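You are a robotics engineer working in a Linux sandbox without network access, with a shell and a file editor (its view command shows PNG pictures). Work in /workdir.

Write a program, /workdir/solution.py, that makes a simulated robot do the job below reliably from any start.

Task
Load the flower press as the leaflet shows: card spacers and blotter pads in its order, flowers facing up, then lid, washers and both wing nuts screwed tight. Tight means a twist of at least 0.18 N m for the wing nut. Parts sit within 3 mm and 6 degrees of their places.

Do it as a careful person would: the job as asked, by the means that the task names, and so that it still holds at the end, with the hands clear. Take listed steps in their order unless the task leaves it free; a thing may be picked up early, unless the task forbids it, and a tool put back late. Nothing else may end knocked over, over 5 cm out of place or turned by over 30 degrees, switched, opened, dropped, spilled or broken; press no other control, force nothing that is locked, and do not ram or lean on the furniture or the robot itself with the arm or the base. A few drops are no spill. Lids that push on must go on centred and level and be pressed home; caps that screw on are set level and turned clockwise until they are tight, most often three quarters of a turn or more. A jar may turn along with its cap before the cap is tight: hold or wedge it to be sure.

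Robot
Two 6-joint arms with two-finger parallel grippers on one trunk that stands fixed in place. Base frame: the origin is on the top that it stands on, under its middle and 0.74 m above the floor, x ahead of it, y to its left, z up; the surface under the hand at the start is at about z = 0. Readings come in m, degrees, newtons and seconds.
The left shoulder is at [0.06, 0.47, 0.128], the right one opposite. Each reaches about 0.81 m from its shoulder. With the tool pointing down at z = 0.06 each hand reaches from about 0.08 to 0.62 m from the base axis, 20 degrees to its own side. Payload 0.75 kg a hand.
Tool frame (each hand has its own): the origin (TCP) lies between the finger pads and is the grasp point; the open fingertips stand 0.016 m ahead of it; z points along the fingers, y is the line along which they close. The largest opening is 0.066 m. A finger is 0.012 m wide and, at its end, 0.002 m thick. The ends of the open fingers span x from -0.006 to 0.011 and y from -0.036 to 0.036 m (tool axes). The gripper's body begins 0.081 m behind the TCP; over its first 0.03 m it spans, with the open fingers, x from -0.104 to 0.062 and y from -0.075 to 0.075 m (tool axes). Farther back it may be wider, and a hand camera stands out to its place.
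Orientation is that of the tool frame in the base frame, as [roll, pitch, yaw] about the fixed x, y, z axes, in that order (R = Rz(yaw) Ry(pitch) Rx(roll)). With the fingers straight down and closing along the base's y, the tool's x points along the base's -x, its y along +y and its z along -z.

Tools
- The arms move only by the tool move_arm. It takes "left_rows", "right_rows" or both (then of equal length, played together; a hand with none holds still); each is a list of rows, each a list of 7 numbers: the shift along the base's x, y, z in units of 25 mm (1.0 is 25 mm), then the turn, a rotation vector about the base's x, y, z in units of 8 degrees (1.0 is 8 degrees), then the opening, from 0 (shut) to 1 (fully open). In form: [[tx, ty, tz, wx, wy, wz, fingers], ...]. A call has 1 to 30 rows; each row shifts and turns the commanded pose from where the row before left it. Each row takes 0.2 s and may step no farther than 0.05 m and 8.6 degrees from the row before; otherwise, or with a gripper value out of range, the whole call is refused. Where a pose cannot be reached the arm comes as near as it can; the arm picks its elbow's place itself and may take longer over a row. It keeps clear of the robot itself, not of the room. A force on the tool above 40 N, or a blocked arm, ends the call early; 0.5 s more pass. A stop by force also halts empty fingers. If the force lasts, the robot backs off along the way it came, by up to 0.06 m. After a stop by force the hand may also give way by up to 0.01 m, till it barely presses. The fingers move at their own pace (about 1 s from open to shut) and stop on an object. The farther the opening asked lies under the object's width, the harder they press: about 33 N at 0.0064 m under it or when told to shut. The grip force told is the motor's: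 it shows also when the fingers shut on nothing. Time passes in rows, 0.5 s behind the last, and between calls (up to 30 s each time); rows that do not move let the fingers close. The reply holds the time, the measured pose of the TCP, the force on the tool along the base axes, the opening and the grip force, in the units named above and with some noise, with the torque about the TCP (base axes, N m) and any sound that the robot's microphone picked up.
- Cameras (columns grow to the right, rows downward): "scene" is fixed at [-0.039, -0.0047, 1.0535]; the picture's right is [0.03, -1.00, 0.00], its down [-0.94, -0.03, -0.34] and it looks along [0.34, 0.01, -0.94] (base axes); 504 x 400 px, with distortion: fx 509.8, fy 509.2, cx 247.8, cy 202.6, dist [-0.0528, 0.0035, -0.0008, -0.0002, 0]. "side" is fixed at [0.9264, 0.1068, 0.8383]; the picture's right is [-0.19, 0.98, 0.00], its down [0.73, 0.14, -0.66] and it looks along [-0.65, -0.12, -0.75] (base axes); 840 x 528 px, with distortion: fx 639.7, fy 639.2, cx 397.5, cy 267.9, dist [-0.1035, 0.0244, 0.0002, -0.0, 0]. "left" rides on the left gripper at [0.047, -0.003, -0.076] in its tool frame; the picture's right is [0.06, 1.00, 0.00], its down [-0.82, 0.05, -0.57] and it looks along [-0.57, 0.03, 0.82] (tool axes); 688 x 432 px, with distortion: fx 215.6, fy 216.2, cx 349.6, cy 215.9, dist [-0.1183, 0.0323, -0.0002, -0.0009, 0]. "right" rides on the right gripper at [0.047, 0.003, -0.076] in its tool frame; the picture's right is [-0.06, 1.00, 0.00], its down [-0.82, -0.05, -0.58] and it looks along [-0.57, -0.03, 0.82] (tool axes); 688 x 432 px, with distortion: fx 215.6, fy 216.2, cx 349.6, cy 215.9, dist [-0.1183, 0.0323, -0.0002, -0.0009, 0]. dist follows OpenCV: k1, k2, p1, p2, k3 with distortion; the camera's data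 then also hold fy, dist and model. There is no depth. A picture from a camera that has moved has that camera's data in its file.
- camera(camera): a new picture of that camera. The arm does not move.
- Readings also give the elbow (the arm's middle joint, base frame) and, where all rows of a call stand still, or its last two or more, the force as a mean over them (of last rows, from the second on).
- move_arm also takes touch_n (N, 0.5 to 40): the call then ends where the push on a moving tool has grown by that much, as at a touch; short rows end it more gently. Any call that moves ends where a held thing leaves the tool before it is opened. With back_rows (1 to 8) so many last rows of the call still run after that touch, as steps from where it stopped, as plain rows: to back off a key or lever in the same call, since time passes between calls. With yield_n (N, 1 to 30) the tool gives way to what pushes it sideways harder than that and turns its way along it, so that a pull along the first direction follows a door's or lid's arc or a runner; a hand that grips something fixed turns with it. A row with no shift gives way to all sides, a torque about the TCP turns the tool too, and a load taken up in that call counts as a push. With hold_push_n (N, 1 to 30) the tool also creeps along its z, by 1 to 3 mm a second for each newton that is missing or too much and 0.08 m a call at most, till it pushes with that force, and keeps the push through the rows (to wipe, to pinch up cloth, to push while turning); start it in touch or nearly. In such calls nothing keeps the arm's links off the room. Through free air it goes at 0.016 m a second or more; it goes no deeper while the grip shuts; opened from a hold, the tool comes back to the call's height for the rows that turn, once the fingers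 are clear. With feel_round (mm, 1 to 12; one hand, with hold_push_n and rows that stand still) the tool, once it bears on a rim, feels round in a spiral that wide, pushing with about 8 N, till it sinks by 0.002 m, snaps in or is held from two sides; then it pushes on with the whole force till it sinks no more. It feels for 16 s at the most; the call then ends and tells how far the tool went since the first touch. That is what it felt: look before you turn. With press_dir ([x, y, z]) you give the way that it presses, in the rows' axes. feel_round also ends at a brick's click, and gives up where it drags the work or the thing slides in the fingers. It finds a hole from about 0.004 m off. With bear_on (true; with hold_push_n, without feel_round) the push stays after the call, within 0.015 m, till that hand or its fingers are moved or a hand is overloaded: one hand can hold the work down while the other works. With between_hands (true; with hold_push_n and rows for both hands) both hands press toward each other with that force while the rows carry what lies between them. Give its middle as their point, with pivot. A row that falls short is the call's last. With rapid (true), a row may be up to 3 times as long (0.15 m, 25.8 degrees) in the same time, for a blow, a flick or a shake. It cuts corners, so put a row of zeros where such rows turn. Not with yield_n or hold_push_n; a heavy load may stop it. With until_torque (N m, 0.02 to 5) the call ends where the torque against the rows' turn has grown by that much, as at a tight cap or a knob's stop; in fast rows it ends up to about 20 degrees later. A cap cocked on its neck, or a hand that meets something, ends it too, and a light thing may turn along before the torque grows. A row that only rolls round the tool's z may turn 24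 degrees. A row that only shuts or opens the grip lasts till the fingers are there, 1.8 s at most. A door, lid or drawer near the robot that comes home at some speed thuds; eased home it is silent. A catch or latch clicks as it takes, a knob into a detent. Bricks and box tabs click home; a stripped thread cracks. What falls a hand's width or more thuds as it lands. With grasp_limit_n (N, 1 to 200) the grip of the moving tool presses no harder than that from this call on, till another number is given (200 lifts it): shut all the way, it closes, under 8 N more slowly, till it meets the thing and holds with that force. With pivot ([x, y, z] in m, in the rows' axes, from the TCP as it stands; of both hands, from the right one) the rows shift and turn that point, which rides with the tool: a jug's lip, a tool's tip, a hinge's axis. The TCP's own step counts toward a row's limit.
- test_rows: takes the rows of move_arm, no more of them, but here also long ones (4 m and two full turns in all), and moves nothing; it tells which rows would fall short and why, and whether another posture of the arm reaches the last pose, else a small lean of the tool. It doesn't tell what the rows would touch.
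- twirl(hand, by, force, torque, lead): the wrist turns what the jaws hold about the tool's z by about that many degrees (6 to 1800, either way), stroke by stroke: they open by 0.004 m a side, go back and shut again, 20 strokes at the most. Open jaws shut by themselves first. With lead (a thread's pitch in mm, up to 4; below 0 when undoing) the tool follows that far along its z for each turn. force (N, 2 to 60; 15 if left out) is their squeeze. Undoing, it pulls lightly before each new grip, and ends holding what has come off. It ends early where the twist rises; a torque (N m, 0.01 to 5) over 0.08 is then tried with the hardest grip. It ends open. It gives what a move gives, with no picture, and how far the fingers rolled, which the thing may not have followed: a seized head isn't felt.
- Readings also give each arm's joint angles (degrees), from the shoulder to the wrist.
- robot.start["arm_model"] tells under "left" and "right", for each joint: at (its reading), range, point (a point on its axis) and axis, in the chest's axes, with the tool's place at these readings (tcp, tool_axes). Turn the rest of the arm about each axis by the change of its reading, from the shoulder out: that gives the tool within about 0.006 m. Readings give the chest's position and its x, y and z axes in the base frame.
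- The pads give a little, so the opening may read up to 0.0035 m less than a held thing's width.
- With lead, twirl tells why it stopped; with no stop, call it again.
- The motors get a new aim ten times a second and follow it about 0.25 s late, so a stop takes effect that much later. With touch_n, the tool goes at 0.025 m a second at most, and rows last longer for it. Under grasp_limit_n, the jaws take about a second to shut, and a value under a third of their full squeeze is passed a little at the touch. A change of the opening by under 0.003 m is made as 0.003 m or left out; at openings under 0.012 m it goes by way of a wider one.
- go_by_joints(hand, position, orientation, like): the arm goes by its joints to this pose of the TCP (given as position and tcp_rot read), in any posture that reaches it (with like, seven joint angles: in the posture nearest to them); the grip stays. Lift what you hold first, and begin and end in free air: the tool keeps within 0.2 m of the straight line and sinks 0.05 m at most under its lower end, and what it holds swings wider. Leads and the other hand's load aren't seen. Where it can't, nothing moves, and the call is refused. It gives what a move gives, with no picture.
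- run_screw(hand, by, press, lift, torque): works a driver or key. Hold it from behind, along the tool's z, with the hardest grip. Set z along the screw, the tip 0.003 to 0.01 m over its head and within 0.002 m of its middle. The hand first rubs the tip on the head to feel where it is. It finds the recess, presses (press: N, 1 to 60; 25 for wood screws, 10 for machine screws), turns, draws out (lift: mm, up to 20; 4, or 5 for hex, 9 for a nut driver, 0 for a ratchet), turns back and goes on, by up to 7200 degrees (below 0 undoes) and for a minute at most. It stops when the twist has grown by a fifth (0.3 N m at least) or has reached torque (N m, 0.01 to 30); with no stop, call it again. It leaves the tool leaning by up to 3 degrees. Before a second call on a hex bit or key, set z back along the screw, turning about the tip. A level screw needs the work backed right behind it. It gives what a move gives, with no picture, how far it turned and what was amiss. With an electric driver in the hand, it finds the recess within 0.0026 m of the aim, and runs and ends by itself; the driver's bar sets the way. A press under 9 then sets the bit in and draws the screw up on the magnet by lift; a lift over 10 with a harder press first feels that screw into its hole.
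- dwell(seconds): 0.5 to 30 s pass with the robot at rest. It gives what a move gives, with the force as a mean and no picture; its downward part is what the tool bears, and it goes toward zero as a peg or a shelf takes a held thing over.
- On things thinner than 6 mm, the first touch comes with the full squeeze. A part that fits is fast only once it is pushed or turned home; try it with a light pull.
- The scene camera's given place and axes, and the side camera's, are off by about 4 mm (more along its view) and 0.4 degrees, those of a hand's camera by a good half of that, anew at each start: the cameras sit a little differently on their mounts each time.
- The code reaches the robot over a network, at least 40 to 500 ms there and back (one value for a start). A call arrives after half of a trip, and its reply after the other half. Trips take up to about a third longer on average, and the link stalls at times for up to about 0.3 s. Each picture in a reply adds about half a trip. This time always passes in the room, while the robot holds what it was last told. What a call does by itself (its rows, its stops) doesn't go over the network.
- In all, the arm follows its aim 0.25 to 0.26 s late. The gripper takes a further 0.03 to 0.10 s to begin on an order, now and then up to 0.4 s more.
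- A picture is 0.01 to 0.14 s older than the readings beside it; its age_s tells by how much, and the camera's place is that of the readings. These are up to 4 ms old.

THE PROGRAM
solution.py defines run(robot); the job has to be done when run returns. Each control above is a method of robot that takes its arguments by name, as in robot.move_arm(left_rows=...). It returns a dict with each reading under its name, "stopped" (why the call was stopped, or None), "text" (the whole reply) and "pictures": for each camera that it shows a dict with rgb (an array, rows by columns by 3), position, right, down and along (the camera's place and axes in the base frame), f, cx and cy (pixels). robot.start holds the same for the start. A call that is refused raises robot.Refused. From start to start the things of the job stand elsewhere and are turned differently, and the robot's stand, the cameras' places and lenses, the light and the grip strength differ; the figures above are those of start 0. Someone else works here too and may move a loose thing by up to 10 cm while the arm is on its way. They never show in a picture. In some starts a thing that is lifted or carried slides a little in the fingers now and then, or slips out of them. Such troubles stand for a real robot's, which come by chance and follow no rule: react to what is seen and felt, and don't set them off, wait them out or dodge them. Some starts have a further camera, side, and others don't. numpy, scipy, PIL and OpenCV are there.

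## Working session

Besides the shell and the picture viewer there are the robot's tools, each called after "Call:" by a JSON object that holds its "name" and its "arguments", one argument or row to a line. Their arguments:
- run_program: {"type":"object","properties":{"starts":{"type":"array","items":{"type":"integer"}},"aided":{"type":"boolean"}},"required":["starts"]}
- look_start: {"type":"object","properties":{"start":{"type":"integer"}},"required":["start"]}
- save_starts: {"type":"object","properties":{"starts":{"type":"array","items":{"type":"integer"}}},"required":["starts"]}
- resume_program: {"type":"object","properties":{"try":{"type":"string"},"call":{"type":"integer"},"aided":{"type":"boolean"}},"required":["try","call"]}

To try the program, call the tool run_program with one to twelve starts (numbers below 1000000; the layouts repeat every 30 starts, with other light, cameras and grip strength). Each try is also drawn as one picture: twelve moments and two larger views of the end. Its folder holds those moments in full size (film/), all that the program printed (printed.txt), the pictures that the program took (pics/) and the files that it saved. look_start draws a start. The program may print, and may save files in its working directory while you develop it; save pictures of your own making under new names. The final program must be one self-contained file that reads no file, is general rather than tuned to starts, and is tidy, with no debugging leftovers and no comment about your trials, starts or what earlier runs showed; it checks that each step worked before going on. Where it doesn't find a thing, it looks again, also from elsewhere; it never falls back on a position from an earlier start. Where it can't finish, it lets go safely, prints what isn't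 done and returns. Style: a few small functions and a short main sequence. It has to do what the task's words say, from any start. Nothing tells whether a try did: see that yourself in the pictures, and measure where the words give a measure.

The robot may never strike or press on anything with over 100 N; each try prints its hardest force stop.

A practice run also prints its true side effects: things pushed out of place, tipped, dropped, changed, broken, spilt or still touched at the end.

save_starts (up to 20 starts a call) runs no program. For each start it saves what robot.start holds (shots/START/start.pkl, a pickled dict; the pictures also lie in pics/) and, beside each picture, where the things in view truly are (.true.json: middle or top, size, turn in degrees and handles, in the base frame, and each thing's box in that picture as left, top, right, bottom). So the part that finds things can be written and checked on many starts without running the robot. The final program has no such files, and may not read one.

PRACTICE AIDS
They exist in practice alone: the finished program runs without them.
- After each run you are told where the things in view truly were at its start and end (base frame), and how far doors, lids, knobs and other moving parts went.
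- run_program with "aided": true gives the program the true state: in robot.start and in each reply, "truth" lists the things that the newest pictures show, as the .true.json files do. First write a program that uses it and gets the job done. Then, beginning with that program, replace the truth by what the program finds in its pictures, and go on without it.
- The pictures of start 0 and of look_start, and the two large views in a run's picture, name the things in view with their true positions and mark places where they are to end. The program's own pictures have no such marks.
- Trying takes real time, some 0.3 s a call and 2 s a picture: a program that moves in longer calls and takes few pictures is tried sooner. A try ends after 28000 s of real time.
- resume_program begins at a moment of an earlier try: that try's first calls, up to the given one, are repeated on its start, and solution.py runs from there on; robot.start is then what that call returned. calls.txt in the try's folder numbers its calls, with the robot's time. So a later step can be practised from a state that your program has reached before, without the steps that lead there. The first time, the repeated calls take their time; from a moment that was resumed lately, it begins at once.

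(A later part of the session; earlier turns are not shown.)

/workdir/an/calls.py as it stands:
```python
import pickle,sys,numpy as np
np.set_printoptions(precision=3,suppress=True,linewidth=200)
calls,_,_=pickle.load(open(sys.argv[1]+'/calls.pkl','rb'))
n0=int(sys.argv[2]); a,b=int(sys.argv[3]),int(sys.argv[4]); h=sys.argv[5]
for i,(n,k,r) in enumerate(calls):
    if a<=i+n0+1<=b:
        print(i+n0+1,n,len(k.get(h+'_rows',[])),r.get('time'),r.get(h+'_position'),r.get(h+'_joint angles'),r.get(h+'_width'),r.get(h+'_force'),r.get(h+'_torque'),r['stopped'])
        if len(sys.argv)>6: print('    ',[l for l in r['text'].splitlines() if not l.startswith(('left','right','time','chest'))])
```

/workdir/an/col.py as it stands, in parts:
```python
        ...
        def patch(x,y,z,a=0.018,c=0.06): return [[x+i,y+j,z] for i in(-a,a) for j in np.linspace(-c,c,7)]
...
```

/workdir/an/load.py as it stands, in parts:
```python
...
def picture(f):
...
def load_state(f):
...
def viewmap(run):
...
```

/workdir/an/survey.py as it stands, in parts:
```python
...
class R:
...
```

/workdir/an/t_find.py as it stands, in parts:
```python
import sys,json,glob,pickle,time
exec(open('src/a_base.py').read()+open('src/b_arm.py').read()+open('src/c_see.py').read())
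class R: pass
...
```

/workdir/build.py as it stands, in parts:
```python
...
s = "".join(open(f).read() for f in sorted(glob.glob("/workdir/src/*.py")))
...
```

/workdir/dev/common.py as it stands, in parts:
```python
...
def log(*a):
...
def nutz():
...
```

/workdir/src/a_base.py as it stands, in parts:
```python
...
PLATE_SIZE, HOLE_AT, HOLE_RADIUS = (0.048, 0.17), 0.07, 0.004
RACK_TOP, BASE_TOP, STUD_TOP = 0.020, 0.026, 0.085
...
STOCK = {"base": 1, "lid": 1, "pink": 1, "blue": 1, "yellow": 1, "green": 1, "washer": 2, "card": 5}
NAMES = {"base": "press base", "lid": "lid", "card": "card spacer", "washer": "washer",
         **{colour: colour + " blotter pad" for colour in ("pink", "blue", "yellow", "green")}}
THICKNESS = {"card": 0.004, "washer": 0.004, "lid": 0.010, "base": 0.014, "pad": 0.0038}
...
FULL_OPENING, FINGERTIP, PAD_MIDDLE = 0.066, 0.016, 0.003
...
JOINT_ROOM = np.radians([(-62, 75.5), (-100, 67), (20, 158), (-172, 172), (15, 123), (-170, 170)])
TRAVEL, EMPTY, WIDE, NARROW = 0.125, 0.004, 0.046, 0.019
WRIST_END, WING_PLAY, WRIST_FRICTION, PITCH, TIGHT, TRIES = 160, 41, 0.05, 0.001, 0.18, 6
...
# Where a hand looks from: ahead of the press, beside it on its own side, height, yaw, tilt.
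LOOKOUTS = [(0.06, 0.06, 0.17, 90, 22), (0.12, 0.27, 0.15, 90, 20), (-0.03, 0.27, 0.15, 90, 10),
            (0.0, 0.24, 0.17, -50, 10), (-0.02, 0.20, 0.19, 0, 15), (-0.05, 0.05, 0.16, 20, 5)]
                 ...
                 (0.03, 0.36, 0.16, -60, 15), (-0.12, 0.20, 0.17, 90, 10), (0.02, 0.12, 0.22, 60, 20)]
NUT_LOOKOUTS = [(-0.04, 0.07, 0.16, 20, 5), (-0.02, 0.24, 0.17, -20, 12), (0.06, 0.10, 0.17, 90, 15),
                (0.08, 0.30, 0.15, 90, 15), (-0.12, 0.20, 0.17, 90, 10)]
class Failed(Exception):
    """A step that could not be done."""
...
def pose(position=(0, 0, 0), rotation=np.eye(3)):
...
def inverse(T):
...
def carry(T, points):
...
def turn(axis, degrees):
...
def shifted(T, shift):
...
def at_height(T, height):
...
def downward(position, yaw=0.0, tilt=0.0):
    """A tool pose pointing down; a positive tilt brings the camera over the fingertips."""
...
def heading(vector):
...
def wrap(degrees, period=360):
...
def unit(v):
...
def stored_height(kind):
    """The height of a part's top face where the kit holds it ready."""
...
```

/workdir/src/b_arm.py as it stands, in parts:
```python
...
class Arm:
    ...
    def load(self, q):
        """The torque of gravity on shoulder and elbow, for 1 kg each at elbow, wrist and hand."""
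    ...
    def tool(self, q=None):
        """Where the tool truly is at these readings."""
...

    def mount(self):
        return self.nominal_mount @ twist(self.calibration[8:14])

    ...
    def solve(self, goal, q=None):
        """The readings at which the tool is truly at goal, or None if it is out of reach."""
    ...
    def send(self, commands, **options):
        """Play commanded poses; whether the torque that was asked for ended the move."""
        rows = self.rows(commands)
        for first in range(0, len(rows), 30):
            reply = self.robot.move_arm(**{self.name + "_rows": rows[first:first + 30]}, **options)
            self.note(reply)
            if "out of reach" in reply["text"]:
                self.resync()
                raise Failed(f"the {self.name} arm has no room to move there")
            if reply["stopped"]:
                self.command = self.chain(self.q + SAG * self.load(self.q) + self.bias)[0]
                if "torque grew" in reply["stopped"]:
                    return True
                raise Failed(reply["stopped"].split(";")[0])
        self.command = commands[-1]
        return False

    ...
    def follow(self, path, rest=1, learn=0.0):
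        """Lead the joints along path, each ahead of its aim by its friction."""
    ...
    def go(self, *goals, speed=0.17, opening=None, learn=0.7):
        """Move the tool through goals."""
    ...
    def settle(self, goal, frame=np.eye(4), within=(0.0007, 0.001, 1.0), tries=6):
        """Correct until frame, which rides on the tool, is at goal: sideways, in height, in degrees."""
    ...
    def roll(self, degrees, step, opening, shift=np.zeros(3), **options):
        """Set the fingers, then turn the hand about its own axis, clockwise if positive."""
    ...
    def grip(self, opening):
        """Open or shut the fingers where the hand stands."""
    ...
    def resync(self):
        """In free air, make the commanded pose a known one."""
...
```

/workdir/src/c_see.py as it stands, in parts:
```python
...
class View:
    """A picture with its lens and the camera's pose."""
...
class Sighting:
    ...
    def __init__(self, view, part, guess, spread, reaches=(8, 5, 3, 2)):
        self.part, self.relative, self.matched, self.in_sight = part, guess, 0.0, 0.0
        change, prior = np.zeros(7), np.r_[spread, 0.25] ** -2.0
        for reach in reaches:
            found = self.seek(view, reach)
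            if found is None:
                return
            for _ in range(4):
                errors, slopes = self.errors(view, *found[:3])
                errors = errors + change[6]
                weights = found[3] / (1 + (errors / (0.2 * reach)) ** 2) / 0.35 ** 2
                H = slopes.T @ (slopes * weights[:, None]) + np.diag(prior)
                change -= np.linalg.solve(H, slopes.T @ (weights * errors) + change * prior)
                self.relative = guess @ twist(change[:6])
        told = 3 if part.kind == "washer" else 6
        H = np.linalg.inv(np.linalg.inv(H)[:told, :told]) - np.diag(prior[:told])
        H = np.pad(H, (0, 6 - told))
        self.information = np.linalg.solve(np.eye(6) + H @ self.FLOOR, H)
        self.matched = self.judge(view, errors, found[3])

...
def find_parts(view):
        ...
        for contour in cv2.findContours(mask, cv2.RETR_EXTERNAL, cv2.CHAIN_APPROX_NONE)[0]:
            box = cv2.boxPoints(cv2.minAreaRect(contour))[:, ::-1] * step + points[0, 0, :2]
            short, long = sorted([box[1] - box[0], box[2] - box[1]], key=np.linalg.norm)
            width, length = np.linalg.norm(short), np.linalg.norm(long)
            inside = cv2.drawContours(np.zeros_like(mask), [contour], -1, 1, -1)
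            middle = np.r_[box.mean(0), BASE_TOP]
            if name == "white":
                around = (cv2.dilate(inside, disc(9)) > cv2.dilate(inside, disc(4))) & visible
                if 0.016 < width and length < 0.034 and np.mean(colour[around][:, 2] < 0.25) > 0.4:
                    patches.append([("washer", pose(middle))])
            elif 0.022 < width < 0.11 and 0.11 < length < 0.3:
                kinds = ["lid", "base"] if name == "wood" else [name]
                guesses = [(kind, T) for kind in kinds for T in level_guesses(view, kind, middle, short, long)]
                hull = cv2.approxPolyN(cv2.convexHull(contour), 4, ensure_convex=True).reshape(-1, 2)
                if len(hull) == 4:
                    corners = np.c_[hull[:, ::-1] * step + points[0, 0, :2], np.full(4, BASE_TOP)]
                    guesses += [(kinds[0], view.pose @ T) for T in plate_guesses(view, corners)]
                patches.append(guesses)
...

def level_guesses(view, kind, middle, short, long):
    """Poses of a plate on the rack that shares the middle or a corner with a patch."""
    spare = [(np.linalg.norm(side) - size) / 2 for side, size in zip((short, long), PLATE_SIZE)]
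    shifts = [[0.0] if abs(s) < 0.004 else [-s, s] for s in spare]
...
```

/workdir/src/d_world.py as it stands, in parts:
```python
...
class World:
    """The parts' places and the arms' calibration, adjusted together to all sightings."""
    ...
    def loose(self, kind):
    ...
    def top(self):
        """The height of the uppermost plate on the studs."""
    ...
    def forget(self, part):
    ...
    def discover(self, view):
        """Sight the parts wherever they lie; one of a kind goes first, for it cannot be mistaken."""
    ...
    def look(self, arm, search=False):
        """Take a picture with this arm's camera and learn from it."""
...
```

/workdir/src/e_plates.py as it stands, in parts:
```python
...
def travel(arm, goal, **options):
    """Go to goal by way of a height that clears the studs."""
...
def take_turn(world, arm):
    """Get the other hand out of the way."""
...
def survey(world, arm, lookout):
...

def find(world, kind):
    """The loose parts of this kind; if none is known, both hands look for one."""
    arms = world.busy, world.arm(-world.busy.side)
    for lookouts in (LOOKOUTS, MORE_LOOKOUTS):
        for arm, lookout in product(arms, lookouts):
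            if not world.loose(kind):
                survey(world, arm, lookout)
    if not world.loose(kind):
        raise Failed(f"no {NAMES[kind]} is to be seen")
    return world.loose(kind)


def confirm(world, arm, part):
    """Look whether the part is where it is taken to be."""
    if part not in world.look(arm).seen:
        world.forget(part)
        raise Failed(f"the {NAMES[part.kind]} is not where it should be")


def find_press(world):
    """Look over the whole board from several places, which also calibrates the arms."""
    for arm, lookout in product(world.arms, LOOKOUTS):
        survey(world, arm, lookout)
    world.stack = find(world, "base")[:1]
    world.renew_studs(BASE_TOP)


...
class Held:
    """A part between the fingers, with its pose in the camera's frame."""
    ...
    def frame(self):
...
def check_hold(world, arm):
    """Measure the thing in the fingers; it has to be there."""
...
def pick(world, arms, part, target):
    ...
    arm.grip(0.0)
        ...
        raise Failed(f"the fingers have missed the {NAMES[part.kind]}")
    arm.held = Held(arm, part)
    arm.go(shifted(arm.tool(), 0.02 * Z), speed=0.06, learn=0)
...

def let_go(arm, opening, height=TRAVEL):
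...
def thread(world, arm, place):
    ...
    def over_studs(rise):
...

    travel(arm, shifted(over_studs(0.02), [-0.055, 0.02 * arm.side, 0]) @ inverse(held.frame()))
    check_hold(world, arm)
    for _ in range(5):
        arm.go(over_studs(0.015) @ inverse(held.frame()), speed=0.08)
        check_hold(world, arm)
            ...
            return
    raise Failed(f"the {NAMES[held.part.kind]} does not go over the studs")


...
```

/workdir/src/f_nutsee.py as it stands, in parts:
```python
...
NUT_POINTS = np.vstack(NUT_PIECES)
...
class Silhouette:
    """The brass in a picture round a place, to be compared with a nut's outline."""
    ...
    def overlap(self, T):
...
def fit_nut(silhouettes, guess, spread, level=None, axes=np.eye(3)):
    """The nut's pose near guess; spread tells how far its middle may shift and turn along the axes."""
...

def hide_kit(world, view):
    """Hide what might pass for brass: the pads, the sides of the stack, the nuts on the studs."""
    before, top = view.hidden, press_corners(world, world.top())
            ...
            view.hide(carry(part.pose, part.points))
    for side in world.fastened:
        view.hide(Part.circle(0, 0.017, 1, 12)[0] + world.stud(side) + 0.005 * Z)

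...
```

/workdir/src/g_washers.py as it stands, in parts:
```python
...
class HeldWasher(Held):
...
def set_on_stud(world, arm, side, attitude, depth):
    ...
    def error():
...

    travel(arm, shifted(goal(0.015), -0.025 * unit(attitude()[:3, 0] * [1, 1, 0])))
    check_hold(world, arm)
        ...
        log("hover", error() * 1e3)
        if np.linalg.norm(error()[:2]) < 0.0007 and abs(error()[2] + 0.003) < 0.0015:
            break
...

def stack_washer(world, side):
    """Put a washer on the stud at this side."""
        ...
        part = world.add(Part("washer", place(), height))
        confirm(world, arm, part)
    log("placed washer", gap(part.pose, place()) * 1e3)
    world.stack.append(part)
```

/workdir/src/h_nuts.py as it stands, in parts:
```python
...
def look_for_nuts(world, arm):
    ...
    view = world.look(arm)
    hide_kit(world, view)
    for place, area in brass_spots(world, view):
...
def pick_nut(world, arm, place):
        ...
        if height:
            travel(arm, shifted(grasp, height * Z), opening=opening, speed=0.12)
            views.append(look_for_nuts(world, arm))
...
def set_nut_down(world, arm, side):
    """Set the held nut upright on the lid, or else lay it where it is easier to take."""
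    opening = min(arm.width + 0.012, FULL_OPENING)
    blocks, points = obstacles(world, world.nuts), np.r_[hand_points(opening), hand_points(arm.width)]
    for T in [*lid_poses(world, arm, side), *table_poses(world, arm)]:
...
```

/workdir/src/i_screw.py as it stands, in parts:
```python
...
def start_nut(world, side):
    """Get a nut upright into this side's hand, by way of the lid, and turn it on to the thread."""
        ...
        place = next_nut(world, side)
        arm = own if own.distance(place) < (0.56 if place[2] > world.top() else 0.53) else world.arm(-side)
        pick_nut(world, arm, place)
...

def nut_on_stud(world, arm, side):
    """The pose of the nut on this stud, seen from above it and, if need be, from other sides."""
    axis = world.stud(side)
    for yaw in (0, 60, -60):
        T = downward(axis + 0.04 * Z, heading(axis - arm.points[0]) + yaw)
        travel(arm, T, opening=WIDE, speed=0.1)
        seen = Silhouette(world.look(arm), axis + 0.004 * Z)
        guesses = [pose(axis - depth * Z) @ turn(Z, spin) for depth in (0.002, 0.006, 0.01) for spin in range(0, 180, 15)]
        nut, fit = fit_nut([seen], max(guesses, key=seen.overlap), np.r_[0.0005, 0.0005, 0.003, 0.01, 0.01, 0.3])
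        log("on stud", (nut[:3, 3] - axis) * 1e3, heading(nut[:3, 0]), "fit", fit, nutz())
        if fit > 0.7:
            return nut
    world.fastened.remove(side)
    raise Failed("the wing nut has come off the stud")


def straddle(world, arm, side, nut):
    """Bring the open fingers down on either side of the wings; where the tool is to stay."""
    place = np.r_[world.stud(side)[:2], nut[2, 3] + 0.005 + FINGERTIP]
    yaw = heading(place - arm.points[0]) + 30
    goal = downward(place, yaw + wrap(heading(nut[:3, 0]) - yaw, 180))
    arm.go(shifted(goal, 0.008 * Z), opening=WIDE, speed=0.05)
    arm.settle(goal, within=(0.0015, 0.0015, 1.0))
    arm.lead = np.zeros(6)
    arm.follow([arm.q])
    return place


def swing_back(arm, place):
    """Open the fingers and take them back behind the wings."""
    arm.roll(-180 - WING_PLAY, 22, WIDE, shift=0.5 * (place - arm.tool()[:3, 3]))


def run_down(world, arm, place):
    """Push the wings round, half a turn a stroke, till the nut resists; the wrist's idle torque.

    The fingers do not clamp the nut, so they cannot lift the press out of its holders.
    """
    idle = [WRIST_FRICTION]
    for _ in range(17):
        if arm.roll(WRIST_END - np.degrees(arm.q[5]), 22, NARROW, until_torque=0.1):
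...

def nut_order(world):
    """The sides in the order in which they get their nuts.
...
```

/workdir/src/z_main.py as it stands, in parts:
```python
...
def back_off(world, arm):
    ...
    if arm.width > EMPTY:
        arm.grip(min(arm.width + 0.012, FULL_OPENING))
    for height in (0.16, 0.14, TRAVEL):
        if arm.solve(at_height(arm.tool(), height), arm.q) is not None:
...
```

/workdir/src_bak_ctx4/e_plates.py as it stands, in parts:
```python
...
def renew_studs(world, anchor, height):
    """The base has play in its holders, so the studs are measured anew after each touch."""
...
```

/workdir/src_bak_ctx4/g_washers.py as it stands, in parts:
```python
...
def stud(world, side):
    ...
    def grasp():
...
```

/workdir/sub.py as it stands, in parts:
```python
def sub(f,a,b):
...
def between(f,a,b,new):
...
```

View /workdir/m.png

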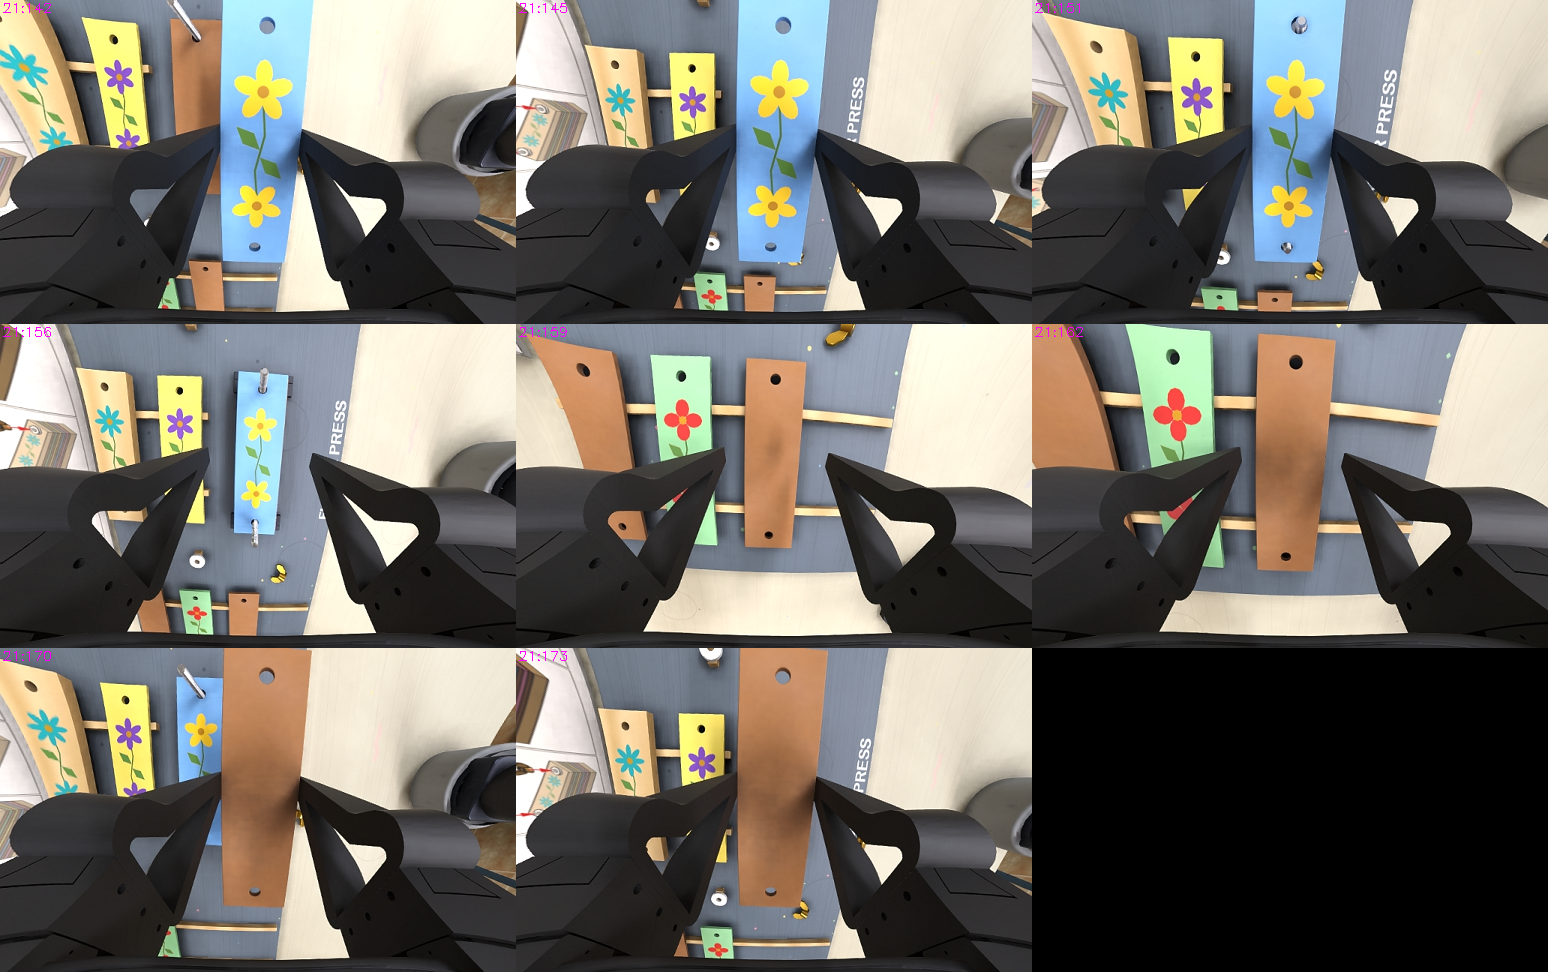

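```bash
cd /workdir; cat > an/moved.py <<'E'
import pickle,sys,glob,numpy as np
for run in sys.argv[1:]:
    calls,_,start=pickle.load(open(run+'/calls.pkl','rb'))
    known=[(t['name'],np.array(t['centre'])) for t in start.get('truth',[])]
    base=[c for n,c in known if 'base' in n][0]; print(run,base)
    for i,(n,k,r) in enumerate(calls):
        if n!='camera': continue
        for t in r.get('truth',[]):
            c=np.array(t['centre'])
            if c[2]<.045 and not(abs(c[0]-base[0])<.005 and abs(c[1]-base[1])<.005) and not any(nm==t['name'] and np.linalg.norm(c-x)<.008 for nm,x in known):
                print('  ',i+1,t['name'],t['centre'],t['yaw'],t['tilt']); known.append((t['name'],c))
E
python3 an/moved.py runs/020_* | head -70
```

```text
runs/020_start14 [0.28  0.045 0.049]
   665 wing nut [0.127, 0.199, 0.006] -171.0 98
runs/020_start17 [ 0.28  -0.055  0.049]
   466 wing nut [0.079, 0.204, 0.006] 86.0 98
   504 wing nut [0.129, 0.2, 0.006] 46.0 98
runs/020_start21 [ 0.33  -0.005  0.049]
   234 card spacer [0.255, 0.359, 0.02] -72.0 6
runs/020_start27 [ 0.28  -0.005  0.049]
   290 card spacer [0.279, 0.244, 0.022] -88.0 0
   425 wing nut [0.123, -0.256, 0.005] 60.0 115
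   454 wing nut [0.129, -0.205, 0.006] 174.0 98
   685 wing nut [0.13, 0.271, 0.005] -178.0 115
runs/020_start3 [ 0.33  -0.055  0.049]
   236 blotter pad [0.278, 0.228, 0.022] -92.0 0
   550 nylon washer [0.399, -0.205, 0.019] -92.0 29
runs/020_start4 [ 0.33  -0.055  0.049]
   431 nylon washer [0.331, -0.194, 0.014] 61.0 180
   558 nylon washer [0.331, -0.186, 0.014] 61.0 180
runs/020_start5 [ 0.33  -0.055  0.049]
   444 wing nut [0.18, -0.132, 0.005] -1.0 115
runs/020_start6 [ 0.33  -0.055  0.049]
runs/020_start8 [ 0.33  -0.055  0.049]
runs/020_start9 [ 0.33  -0.055  0.049]
   423 wing nut [0.188, -0.124, 0.005] -38.0 115
   452 wing nut [0.181, -0.269, 0.005] -1.0 115
```

```bash
cd /workdir; sed -n '/STEP nut_order/,/^\[57[0-9]/p' runs/020_start17/log.txt | cut -c1-230 | grep -v -E "hover|peck|in hand|\] nuts"; echo; sed -n '/STEP nut_order/,/^\[53[0-9]/p' runs/020_start9/log.txt | cut -c1-230 | grep -v -E "hover|peck|in hand|\] nuts"
```

```text
[423 638] STEP nut_order ()
[436 664] STEP fasten_nut (1,)
[439 670] nut [147.53  50.1    6.13] tilt 97.21 axis 100.7 roll 13.7 fit 0.8175 [([0.147, 0.051, 0.006], -172.0, 98), ([0.133, -0.228, 0.006], -138.0, 98)]
[442 680] nut [146.94  49.93   6.52] tilt 95.38 axis 96.87 roll -5.646 fit 0.8474 [([0.147, 0.051, 0.006], -172.0, 98), ([0.133, -0.228, 0.006], -138.0, 98)]
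[445 685] nut [146.99  49.92   6.43] tilt 95.37 axis 97.62 roll -2.25 fit 0.8784 [([0.147, 0.051, 0.006], -172.0, 98), ([0.133, -0.228, 0.006], -138.0, 98)]
[445 685] grasp yaw -172.2 lean 15 opening 0.02791
[449 698] gripped nut 0.0105 [-0.25 -0.06 -0.5   1.9  -2.17 -2.99] [-0.5  1.6  6.8]
[452 701] holding [ 1.74  6.26 11.29] tilt 95.02 [([0.151, 0.056, 0.112], 179.0, 95), ([0.133, -0.228, 0.006], -138.0, 98)]
[452 701] set down [129.37 200.     0.  ] lean 15.17 nut 96.18 [  66.81    4.39  130.41   14.74   51.58 -120.46]
[460 713] down [ 0.71  0.42  0.93  0.3  -4.48  5.64] [ 1.8  3.9 11.1] 97.11
[463 724] SOUND thud
[466 728] SETBACK fasten_nut (1,) the wing nut is not where it was
[476 738] nut [ 82.73 202.75   8.95] tilt 0.01707 axis 140.8 roll 0.0004903 fit 0.6139 [([0.079, 0.204, 0.006], 86.0, 98), ([0.133, -0.228, 0.006], -138.0, 98)]
[480 746] nut [ 78.01 203.93   8.46] tilt 81.33 axis -179.9 roll -27.36 fit 0.6893 [([0.079, 0.204, 0.006], 86.0, 98), ([0.133, -0.228, 0.006], -138.0, 98)]
[484 760] nut [ 78.07 204.     4.68] tilt 115.8 axis 175.4 roll 0.008601 fit 0.6411 [([0.079, 0.204, 0.006], 86.0, 98), ([0.133, -0.228, 0.006], -138.0, 98)]
[484 760] grasp yaw -4.619 lean 22 opening 0.0426
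[490 781] gripped nut 0.0324 [ 0.48  0.68 -0.14  0.73  0.21 -0.22] [ 3.1 -0.1  9.1]
[493 784] holding [-9.02  0.67  4.62] tilt 137.7 [([0.079, 0.204, 0.117], 87.0, 98), ([0.133, -0.228, 0.006], -138.0, 98)]
[493 784] set down [129.37 200.     0.  ] lean 21.95 nut 115.8 [ 70.52  13.35 119.65   6.32  67.14  19.86]
[499 795] down [-0.1   0.04  1.75 -1.46 -0.26 -2.2 ] [-0.1 -0.2  4.3] 115.7
[504 804] nut [128.6  200.1    6.18] tilt 97.27 axis 134.2 roll -14.71 fit 0.9134 [([0.129, 0.2, 0.006], 46.0, 98), ([0.133, -0.228, 0.006], -138.0, 98)]
[508 816] nut [128.6  200.05   6.03] tilt 97.68 axis 133.7 roll -14.17 fit 0.9287 [([0.129, 0.2, 0.006], 46.0, 98), ([0.133, -0.228, 0.006], -138.0, 98)]
[511 822] nut [128.54 199.98   5.94] tilt 97.97 axis 133.5 roll -13.97 fit 0.934 [([0.129, 0.2, 0.006], 46.0, 98), ([0.133, -0.228, 0.006], -138.0, 98)]
[511 822] grasp yaw -224.5 lean 8.031 opening 0.04225
[516 831] gripped nut 0.0327 [-0.39  0.36 -0.24  3.15 -1.23 -7.66] [-1.   1.3 14.5]
[519 834] holding [12.44  0.72  8.44] tilt 105.9 [([0.129, 0.199, 0.114], 46.0, 98), ([0.133, -0.228, 0.006], -138.0, 98)]
[519 834] set down [279.28 -25.71  71.2 ] lean 76 nut 30.05 [  54.34   24.92  117.31  125.54   46.67 -148.73]
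[524 849] down [-0.21 -0.2   0.14  2.29  3.78 -3.68] [ 1.3 -0.5  1.4] 29.83
[530 866] nut [279.42 -16.62  80.13] tilt 0.0194 axis -99.55 roll 0.0001021 fit 0.8775 [([0.28, -0.017, 0.081], 170.0, 0), ([0.133, -0.228, 0.006], -138.0, 98)]
[533 872] nut [279.34 -16.51  80.08] tilt 0.03241 axis -98.33 roll -0.0005689 fit 0.8941 [([0.28, -0.017, 0.081], 170.0, 0), ([0.133, -0.228, 0.006], -138.0, 98)]
[536 879] nut [279.31 -16.51  80.06] tilt 0.03964 axis -97.26 roll 0.001487 fit 0.9053 [([0.28, -0.017, 0.081], 170.0, 0), ([0.133, -0.228, 0.006], -138.0, 98)]
[536 879] grasp yaw 80.59 lean 0 opening 0.0426
[543 890] gripped nut 0.033 [-0.42  0.07  0.73  4.42  0.41 -4.13] [ 0.8 -0.3  4.2]
[546 893] holding [ 1.2   0.17 21.07] tilt 0.299 [([0.281, -0.017, 0.111], 170.0, 0), ([0.133, -0.228, 0.006], -138.0, 98)]
[561 928] on stud [ 1.27 -0.03 -3.64] 55.44 fit 0.8096 [([0.281, 0.015, 0.09], -124.0, 0), ([0.133, -0.228, 0.006], -138.0, 98)]
[565 939] stroke [-0.2   0.67 -0.6 ] 0.0189 [-0.01  0.03  0.02]
[567 942] SETBACK fasten_nut (1,) the left arm has no room to move there

[385 737] STEP nut_order ()
[391 753] STEP fasten_nut (1,)
[395 762] nut [ 210.31 -120.62    6.55] tilt 94.86 axis 54.66 roll -15.75 fit 0.9064 [([0.208, -0.121, 0.007], 145.0, 93), ([0.261, -0.156, 0.017], 140.0, 115)]
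[399 775] nut [ 209.79 -120.55    7.19] tilt 94.3 axis 54.01 roll -18.72 fit 0.8941 [([0.208, -0.121, 0.007], 145.0, 93), ([0.261, -0.156, 0.017], 140.0, 115)]
[403 790] nut [ 209.84 -120.73    7.32] tilt 94.38 axis 54.51 roll -19.25 fit 0.8975 [([0.208, -0.121, 0.007], 145.0, 93), ([0.261, -0.156, 0.017], 140.0, 115)]
[403 790] grasp yaw -33.95 lean 8 opening 0.02782
[407 803] gripped nut 0.0111 [ 1.28  0.38 -0.93 -0.67 -3.1  -1.98] [-3.6 -1.9 10.9]
[410 808] holding [ 0.44 -4.43 10.28] tilt 94.49 [([0.207, -0.117, 0.113], 155.0, 92), ([0.261, -0.156, 0.017], 140.0, 115)]
[410 808] set down [ 182.95 -200.      0.  ] lean 7.707 nut 95.49 [  61.35    5.77  126.95    8.5    50.93 -115.15]
[417 830] down [-0.29 -0.2  -0.2  -4.11  1.24 -4.8 ] [ 0.2 -3.  13.9] 96.01
[420 843] SOUND thud
[423 850] nut [ 263.9  -155.98   16.93] tilt 114.1 axis 47.97 roll 0.5238 fit 0.8687 [([0.188, -0.124, 0.005], -38.0, 115), ([0.261, -0.156, 0.017], 140.0, 115)]
[426 858] nut [ 264.   -155.8    17.09] tilt 116 axis 48.81 roll 0.04811 fit 0.8746 [([0.188, -0.124, 0.005], -38.0, 115), ([0.261, -0.156, 0.017], 140.0, 115)]
[429 865] nut [ 264.02 -155.82   17.08] tilt 116.9 axis 49.23 roll 0.07433 fit 0.8882 [([0.188, -0.124, 0.005], -38.0, 115), ([0.261, -0.156, 0.017], 140.0, 115)]
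[429 865] grasp yaw 49.19 lean 0 opening 0.0426
[436 880] gripped nut 0.0328 [-1.03  0.07 -0.92 -0.01 -1.36  1.87] [-0.9 -1.4  8.2]
[439 884] holding [12.91 -0.39  7.77] tilt 116.8 [([0.188, -0.124, 0.005], -38.0, 115), ([0.261, -0.158, 0.114], 140.0, 114)]
[439 884] set down [ 182.95 -270.      0.  ] lean 0.07918 nut 116.8 [ 58.15  -7.06 143.05  -0.81  44.35 152.74]
[447 904] down [-0.21 -0.11  1.1   1.43 -1.1  -3.19] [-0.1 -3.3 14.7] 116.7
[452 915] nut [ 191.38 -123.51    4.85] tilt 113.6 axis 52.45 roll 0.432 fit 0.8918 [([0.188, -0.124, 0.005], -38.0, 115), ([0.181, -0.269, 0.005], -1.0, 115)]
[455 923] nut [ 191.23 -123.31    4.96] tilt 115.1 axis 51.86 roll 0.05871 fit 0.9015 [([0.188, -0.124, 0.005], -38.0, 115), ([0.181, -0.269, 0.005], -1.0, 115)]
[458 929] nut [ 191.18 -123.31    4.99] tilt 115.7 axis 51.63 roll -0.01006 fit 0.9141 [([0.188, -0.124, 0.005], -38.0, 115), ([0.181, -0.269, 0.005], -1.0, 115)]
[458 929] grasp yaw 51.64 lean 8 opening 0.0426
[462 938] gripped nut 0.0328 [ 0.49 -0.64 -1.03  1.41 -3.47 -0.79] [-0.1 -2.1 11.6]
[465 943] holding [13.48  0.05 10.33] tilt 107.6 [([0.187, -0.125, 0.115], -38.0, 115), ([0.181, -0.269, 0.005], -1.0, 115)]
[465 943] set down [332.58 -23.82  71.2 ] lean 76 nut 31.56 [  74.89   23.7   119.06 -121.65   52.96  150.61]
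[471 960] down [-1.62  1.06 -0.2   0.35  4.52 10.  ] [-0.3 -3.   2.3] 31.36
[476 973] nut [327.1  -29.57  80.16] tilt 0.0079 axis 44.38 roll -0.001915 fit 0.8122 [([0.324, -0.029, 0.081], -60.0, 0), ([0.181, -0.269, 0.005], -1.0, 115)]
[479 984] nut [327.64 -28.78  80.9 ] tilt 0.02983 axis -99.61 roll 0.02282 fit 0.7635 [([0.324, -0.029, 0.081], -60.0, 0), ([0.181, -0.269, 0.005], -1.0, 115)]
[482 992] nut [327.68 -28.51  81.03] tilt 0.04925 axis -117.5 roll 0.02643 fit 0.7927 [([0.324, -0.029, 0.081], -60.0, 0), ([0.181, -0.269, 0.005], -1.0, 115)]
[482 992] grasp yaw 30.01 lean 0 opening 0.0426
[486 1002] gripped nut 0.0328 [ 0.53  0.42  1.23  3.86 -0.87 -2.9 ] [-0.4 -1.8  1.3]
[489 1005] holding [ 0.45  0.27 20.58] tilt 0.3017 [([0.323, -0.03, 0.112], -60.0, 1), ([0.181, -0.269, 0.005], -1.0, 115)]
[489 1005] set down [332.58 -23.79  71.2 ] lean 0.2321 nut 0.1928 [ 58.81  35.97  62.36  -0.62  81.96 151.2 ]
[495 1022] down [-0.69  0.26  0.57 -2.46  3.01  0.91] [ 0.4 -0.1  4.7] 0.3836
[500 1029] nut [333.35 -24.01  80.17] tilt 0.0176 axis 96.16 roll -0.002002 fit 0.8716 [([0.331, -0.024, 0.081], 180.0, 0), ([0.181, -0.269, 0.005], -1.0, 115)]
[504 1044] nut [333.39 -23.37  80.83] tilt 0.02548 axis 90.45 roll -0.0004461 fit 0.8423 [([0.331, -0.024, 0.081], 180.0, 0), ([0.181, -0.269, 0.005], -1.0, 115)]
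[507 1052] nut [333.32 -23.14  81.04] tilt 0.02129 axis -97.47 roll 0.002678 fit 0.8568 [([0.331, -0.024, 0.081], 180.0, 0), ([0.181, -0.269, 0.005], -1.0, 115)]
[507 1052] grasp yaw 89.75 lean 0 opening 0.0426
[512 1062] gripped nut 0.0328 [-0.02 -0.87 -1.59 -0.12  2.14  0.96] [ 0.1 -2.1  1.8]
[515 1066] holding [ 1.68  0.34 23.28] tilt 0.1172 [([0.33, -0.023, 0.11], 180.0, 0), ([0.181, -0.269, 0.005], -1.0, 115)]
[515 1066] set down [332.59 -23.74  71.2 ] lean 0.02376 nut 0.1148 [ 58.78  35.82  62.04  -0.72  82.64 151.19]
[524 1090] down [-0.29 -0.8  -0.52 -5.89  2.99  0.48] [0.  0.8 1.3] 0.421
[526 1093] SETBACK fasten_nut (1,) the wing nut does not come upright
```

```bash
cd /workdir; python3 an/calls.py runs/020_start6 0 508 518 right t | cut -c1-330; python3 - <<'E'
__name__='x'; exec(open('/workdir/an/survey.py').read())
r=R('runs/020_start8'); w=World(r); a=w.arms[0]
for z in (.09,.11,.125,.135):
    for d in np.arange(.54,.62,.002):
        if a.solve(downward(a.points[0]*[1,1,0]+[d*.5,-d*.866,z],0)) is None: print(z,d); break
print(a.axes[5]@a.home[:3,2], w.arms[1].axes[5]@w.arms[1].home[:3,2], r.start['arm_model']['left']['range'])
E
```

```text
508 camera 0 None None None None None None None
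     ['taken']
509 move_arm 17 960.2 [0.0367, -0.4212, 0.1929] [-19.0, -79.9, 0.0, 140.1, 13.3, 123.0, 61.5] 0.0659 [0.6, -1.2, 1.9] [-0.01, 0.0, 0.0] None
     []
510 move_arm 0 963.7 [0.0371, -0.421, 0.1925] [-19.4, -80.0, 0.0, 140.1, 13.3, 122.9, 61.2] 0.0659 [0.6, 0.2, 0.7] [0.01, 0.02, -0.06] None
     []
511 dwell 0 964.7 [0.0371, -0.421, 0.1924] [-19.4, -80.0, 0.0, 140.2, 13.3, 122.9, 61.2] 0.0659 [0.3, 0.4, 1.0] [0.03, 0.05, 0.0] None
     []
512 camera 0 None None None None None None None
     ['taken']
513 test_rows 29 None None None None None None None
     []
514 move_arm 0 973.2 [0.0369, -0.4208, 0.1918] [-19.5, -80.0, 0.0, 140.3, 13.3, 122.9, 61.1] 0.0659 [-0.4, -0.5, 0.4] [-0.01, 0.07, -0.04] None
     []
515 move_arm 14 974.5 [0.0372, -0.4207, 0.1918] [-19.7, -80.0, 0.0, 140.3, 13.3, 122.9, 60.9] 0.0659 [-0.3, 0.0, 0.5] [-0.03, 0.0, -0.05] None
     []
516 go_by_joints 0 975.3 [0.0373, -0.4207, 0.1918] [-19.7, -80.0, 0.0, 140.3, 13.3, 122.9, 60.9] 0.0659 [-0.5, 0.0, -0.2] [0.0, 0.04, -0.04] None
     []
517 dwell 0 976.3 [0.0373, -0.4207, 0.1918] [-19.7, -80.0, 0.0, 140.3, 13.3, 122.9, 60.9] 0.0659 [0.0, -0.2, -0.2] [0.01, 0.0, 0.04] None
     []
518 move_arm 2 977.3 [0.0373, -0.4207, 0.1918] [-19.7, -80.0, 0.0, 140.3, 13.3, 122.9, 60.9] 0.0659 [-0.3, -1.2, 0.3] [-0.01, -0.01, -0.01] None
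     []
0.09 0.5840000000000001
0.11 0.5780000000000001
0.125 0.5720000000000001
0.135 0.5680000000000001
-0.9999996787308105 0.9999996808646432 [[-175.0, 175.0], [-104.0, 70.0], [0.0, 0.0], [2.0, 178.0], [-175.0, 175.0], [-105.0, 126.0], [-175.0, 175.0]]
```

```bash
cd /workdir; python3 - <<'E'
from sub import *
between('src/a_base.py','LOOKOUTS = [','NUT_LOOKOUTS','''LOOKOUTS = [(0.06, 0.15, 0.21, 90, 35), (0.02, 0.15, 0.19, 120, 35), (0.11, 0.15, 0.19, 90, 33),
            (0.12, 0.27, 0.15, 90, 20), (0.02, 0.29, 0.20, 0, 15), (0.02, 0.15, 0.20, -60, 15),
            (-0.05, 0.05, 0.16, 20, 5)]
MORE_LOOKOUTS = [(0.02, 0.12, 0.22, 60, 20), (0.06, 0.06, 0.17, 90, 22), (0.14, 0.29, 0.13, 90, 25),
                 (0.05, 0.42, 0.20, 90, 33), (-0.12, 0.20, 0.17, 90, 10), (-0.07, 0.12, 0.15, -20, 5),
                 (0.03, 0.36, 0.16, -60, 15)]
''')
# arm
sub('src/b_arm.py','''    def mount(self):''','''    def wrist(self):
        """How far the hand is rolled clockwise, in degrees."""
        return np.degrees(self.q[5]) * np.sign(self.axes[5] @ self.home[:3, 2])

    def mount(self):''')
sub('src/b_arm.py','''                if "torque grew" in reply["stopped"]:
                    return True
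''','''                if "torque grew" in reply["stopped"] or ("left the tool" in reply["stopped"] and not self.held):
                    return True
''')
sub('src/b_arm.py','"""Play commanded poses; whether the torque that was asked for ended the move."""','"""Play commanded poses; whether a nut that the fingers push round ended the move."""')
# plates
between('src/e_plates.py','def find(world, kind):','def find_press','''def find(world, kind):
    """The loose parts of this kind; both hands look for those that are missing."""
    arms = world.busy, world.arm(-world.busy.side)
    wanted = STOCK[kind] - sum(part.kind == kind for part in world.stack)
    for lookouts, enough in ((LOOKOUTS, wanted), (MORE_LOOKOUTS, 1)):
        for arm, lookout in product(arms, lookouts):
            if len(world.loose(kind)) < enough:
                survey(world, arm, lookout)
    if not world.loose(kind):
        raise Failed(f"no {NAMES[kind]} is to be seen")
    return world.loose(kind)


def confirm(world, arm, part):
    """Look whether the part is where it is taken to be."""
    view = world.look(arm)
    if part not in view.seen:
        world.discover(view)
    if part not in view.seen:
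        world.forget(part)
        raise Failed(f"the {NAMES[part.kind]} is not where it should be")


''')
sub('src/e_plates.py','''    arm.held = Held(arm, part)''','''    arm.held = (HeldWasher if part.kind == "washer" else Held)(arm, part)''')
sub('src/e_plates.py','''    travel(arm, shifted(over_studs(0.02), [-0.055, 0.02 * arm.side, 0]) @ inverse(held.frame()))
    check_hold(world, arm)
    for _ in range(5):
''','''    for _ in range(4):
        travel(arm, shifted(over_studs(0.02), [-0.055, 0.02 * arm.side, 0]) @ inverse(held.frame()))
        check_hold(world, arm)
''')
sub('src/e_plates.py','''            return
    raise Failed(f"the {NAMES[held.part.kind]} does not''','''            return
        world.renew_studs(world.top())
    raise Failed(f"the {NAMES[held.part.kind]} does not''')
# washers on the lid
sub('src/c_see.py','''                if 0.016 < width and length < 0.034 and np.mean(colour[around][:, 2] < 0.25) > 0.4:
                    patches.append([("washer", pose(middle))])''','''                backed = (colour[around][:, 2] < 0.25) | (names[around] == "wood")
                if 0.016 < width and length < 0.046 and backed.sum() > 0.4 * around.sum():
                    patches.append([("washer", pose(raised(view, middle, top))) for top in (BASE_TOP, STUD_TOP - 0.01)])''')
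between('src/c_see.py','def level_guesses',None,'''def raised(view, point, height):
    """The point at this height that the camera sees in the same direction."""
    eye = view.pose[:3, 3]
    return eye + (point - eye) * (height - eye[2]) / (point[2] - eye[2])


def level_guesses(view, kind, middle, short, long):
    """Poses of a plate on the rack that shares the middle or a corner with a patch."""
    spare = [(np.linalg.norm(side) - size) / 2 for side, size in zip((short, long), PLATE_SIZE)]
    shifts = [[0.0] if abs(s) < 0.004 else [-s, s] for s in spare]
    places = [middle + np.r_[a * unit(short) + b * unit(long), 0] for a in shifts[0] for b in shifts[1]]
    return [pose(raised(view, place, stored_height(kind))) @ turn(Z, wrap(heading(long) - 90, 180)) for place in places]
''')
sub('src/g_washers.py','abs(error()[2] + 0.003) < 0.0015','abs(error()[2] + 0.003) < 0.002')
sub('src/g_washers.py','''    travel(arm, shifted(goal(0.015), -0.025 * unit(attitude()[:3, 0] * [1, 1, 0])))''','''    travel(arm, shifted(goal(0.015), -0.025 * unit(attitude()[:3, 0] * [1, 1, 0])))''')
sub('src/g_washers.py','def stack_washer(','''def press_home(arm, place):
    """Push a washer that hangs on its stud down with a fingertip on either side."""
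    T = downward(place + (FINGERTIP + 0.001) * Z, 90 * arm.side) @ pose(-PAD_MIDDLE * X)
    arm.go(shifted(T, 0.022 * Z), opening=0.013, speed=0.08)
    arm.settle(shifted(T, 0.022 * Z))
    arm.go(T, speed=0.02, learn=0)
    let_go(arm, 0.04)


def stack_washer(''')
sub('src/g_washers.py','''        confirm(world, arm, part)
''','''        if part not in world.look(arm).seen:
            press_home(arm, place()[:3, 3])
            confirm(world, arm, part)
''')
# nuts
sub('src/h_nuts.py','''            travel(arm, shifted(grasp, height * Z), opening=opening, speed=0.12)''','''            travel(arm, at_height(grasp, min(grasp[2, 3] + height, TRAVEL)), opening=opening, speed=0.12)''')
sub('src/h_nuts.py','''    opening = min(arm.width + 0.012, FULL_OPENING)
''','''    opening = max(arm.width + 0.012, 2 * np.abs(carry(arm.held.frame(), NUT_POINTS)[:, 1]).max() + 0.008)
''')
sub('src/i_screw.py','(0.56 if place[2]','(0.57 if place[2]')
sub('src/f_nutsee.py','''    """Hide what might pass for brass: the pads, the sides of the stack, the nuts on the studs."""''','''    """Hide what might pass for brass: the pads, the sides of the stack, the nuts on these sides' studs."""''')
sub('src/f_nutsee.py','def hide_kit(world, view):','def hide_kit(world, view, sides):')
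sub('src/f_nutsee.py','    for side in world.fastened:\n        view.hide','    for side in sides:\n        view.hide')
sub('src/h_nuts.py','hide_kit(world, view)','hide_kit(world, view, world.fastened)')
between('src/i_screw.py','def nut_on_stud','def nut_order','''def nut_on_stud(world, arm, side):
    """The pose of the nut on this stud, seen from two sides, or from three if need be."""
    world.renew_studs(world.top() + THICKNESS["washer"])
    silhouettes, spread = [], np.r_[0.0015, 0.0015, 0.003, 0.01, 0.01, 0.3]
    for yaw in (-30, 60, 15):
        axis = world.stud(side)
        travel(arm, downward(axis + 0.04 * Z, heading(axis - arm.points[0]) + yaw), opening=WIDE, speed=0.1)
        view = world.look(arm)
        hide_kit(world, view, [])
        silhouettes.append(Silhouette(view, axis + 0.004 * Z))
        if len(silhouettes) > 1:
            guesses = [pose(axis - depth * Z) @ turn(Z, spin) for depth in (0.003, 0.009) for spin in range(0, 180, 15)]
            nut, fit = fit_nut(silhouettes, max(guesses, key=lambda T: sum(s.overlap(T) for s in silhouettes)), spread)
            log("on stud", (nut[:3, 3] - axis) * 1e3, heading(nut[:3, 0]), "fit", fit, nutz())
            if fit > (0.7 if len(silhouettes) == 2 else 0.55):
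                return nut
    world.fastened.remove(side)
    raise Failed("the wing nut has come off the stud")


def straddle(arm, nut):
    """Bring the open fingers down on either side of the wings; where the tool is to stay."""
    place = nut[:3, 3] + (0.005 + FINGERTIP) * Z
    yaw = heading(place - arm.points[0]) + 30
    goal = downward(place, yaw + wrap(heading(nut[:3, 0]) - yaw, 180))
    arm.go(shifted(goal, 0.008 * Z), opening=WIDE, speed=0.05)
    arm.settle(goal, within=(0.0015, 0.0015, 1.0))
    arm.lead = np.zeros(6)
    arm.follow([arm.q])
    return place


def draw_tight(arm, idle):
    """Turn on in small steps to the stroke's end; the torque, once it stays well above what counts as tight."""
    torques = [0.0]
    while arm.wrist() < WRIST_END - 4 and len(torques) < 40:
        arm.roll(7, 4, NARROW)
        torques.append(arm.torque[2] - idle)
        if min(torques[-2:]) > TIGHT + 0.08:
            log("tight", np.array(torques))
            return np.mean(torques[-2:])
    log("not tight", np.array(torques))
    return None


def run_down(world, arm, place):
    """Push the wings round, half a turn a stroke, till the nut is tight; its torque.

    The fingers do not clamp the nut, so they cannot lift the press out of its holders.
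    """
    idle, lowest = [WRIST_FRICTION], world.top() + THICKNESS["washer"] + 0.005 + FINGERTIP
    for _ in range(18):
        if arm.roll(WRIST_END - arm.wrist(), 22, NARROW, until_torque=0.1):
            log("seat", len(idle), arm.wrist(), (place - arm.tool()[:3, 3]) * 1e3, np.array(idle))
            torque = draw_tight(arm, np.median(idle))
            if torque:
                arm.roll(-20, 10, WIDE)
                return torque
        else:
            idle.append(arm.torque[2])
        place[2] = max(place[2] - PITCH / 2, lowest)
        log("stroke", (place - arm.tool()[:3, 3]) * 1e3, arm.width, arm.torque)
        arm.roll(-180 - WING_PLAY, 22, WIDE, shift=0.5 * (place - arm.tool()[:3, 3]))
    raise Failed("the wing nut does not get tight")


def fasten_nut(world, side):
    """Screw a wing nut tight on the stud at this side."""
    arm = world.arm(side)
    if side not in world.fastened:
        start_nut(world, side)
    take_turn(world, arm)
    torque = run_down(world, arm, straddle(arm, nut_on_stud(world, arm, side)))
    let_go(arm, WIDE)
    arm.resync()
    if nut_on_stud(world, arm, side)[2, 3] > world.top() + THICKNESS["washer"] + 0.0045:
        raise Failed("the wing nut binds above its seat")
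    print(f"The {arm.name} wing nut is tight at about {torque:.2f} N m.")


''')
sub('src/z_main.py','''        arm.grip(min(arm.width + 0.012, FULL_OPENING))
''','''        arm.grip(min(max(arm.width + 0.012, 0.036), FULL_OPENING))
    arm.follow([np.clip(arm.q, JOINT_ROOM[:, 0] + 0.02, JOINT_ROOM[:, 1] - 0.02)])
''')
E
python3 build.py dev/full.py; cat > an/onstud.py <<'E'
exec(open('/workdir/an/load.py').read())
for run,side,groups in (('020_start27',-1,[(637,640)]),('020_start14',-1,[(591,594),(591,597),(594,597),(616,619),(633,636)])):
    run='runs/'+run; w=load_state(glob.glob(run+'/state_fasten_nut1_*.pkl')[0]); m=viewmap(run)
    for g in groups:
        ss=[]; axis=w.stud(side)
        for k in g:
            f,name,q,P,b=m[k]; a=w.arms[name=='right']; a.q=q; v=View(picture(f),a); hide_kit(w,v,[]); ss.append(Silhouette(v,axis+.004*Z))
        guesses = [pose(axis - depth * Z) @ turn(Z, spin) for depth in (0.003, 0.009) for spin in range(0, 180, 15)]
        nut, fit = fit_nut(ss, max(guesses, key=lambda T: sum(s.overlap(T) for s in ss)), np.r_[0.0015, 0.0015, 0.003, 0.01, 0.01, 0.3])
        print(run,g,(nut[:3,3]-axis)*1e3,heading(nut[:3,0]),fit,[s.overlap(nut) for s in ss])
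E
python3 an/onstud.py
```

```text
runs/020_start27 (637, 640) [ 1.39  2.22 -8.23] 14.644657991215386 0.8124558221903095 [np.float64(0.7714564601425131), np.float64(0.8534551842381061)]
runs/020_start14 (591, 594) [ 0.05 -0.12 -8.06] 71.96694896362577 0.7747611852015193 [np.float64(0.7553462120698053), np.float64(0.7941761583332333)]
runs/020_start14 (591, 597) [ 0.54 -0.17 -8.25] 71.92566535034977 0.8168014138745365 [np.float64(0.7625512208203313), np.float64(0.8710516069287418)]
runs/020_start14 (594, 597) [ 0.1  -0.46 -7.45] 72.25741506606576 0.8252197963342205 [np.float64(0.7900608762967032), np.float64(0.8603787163717379)]
runs/020_start14 (616, 619) [-0.03  0.35 -9.14] 42.9194798103861 0.7967352443281155 [np.float64(0.7695719928765509), np.float64(0.82389849577968)]
runs/020_start14 (633, 636) [ 0.06  0.83 -9.79] 18.138141519419932 0.8072182576562323 [np.float64(0.767681074832491), np.float64(0.8467554404799738)]
```

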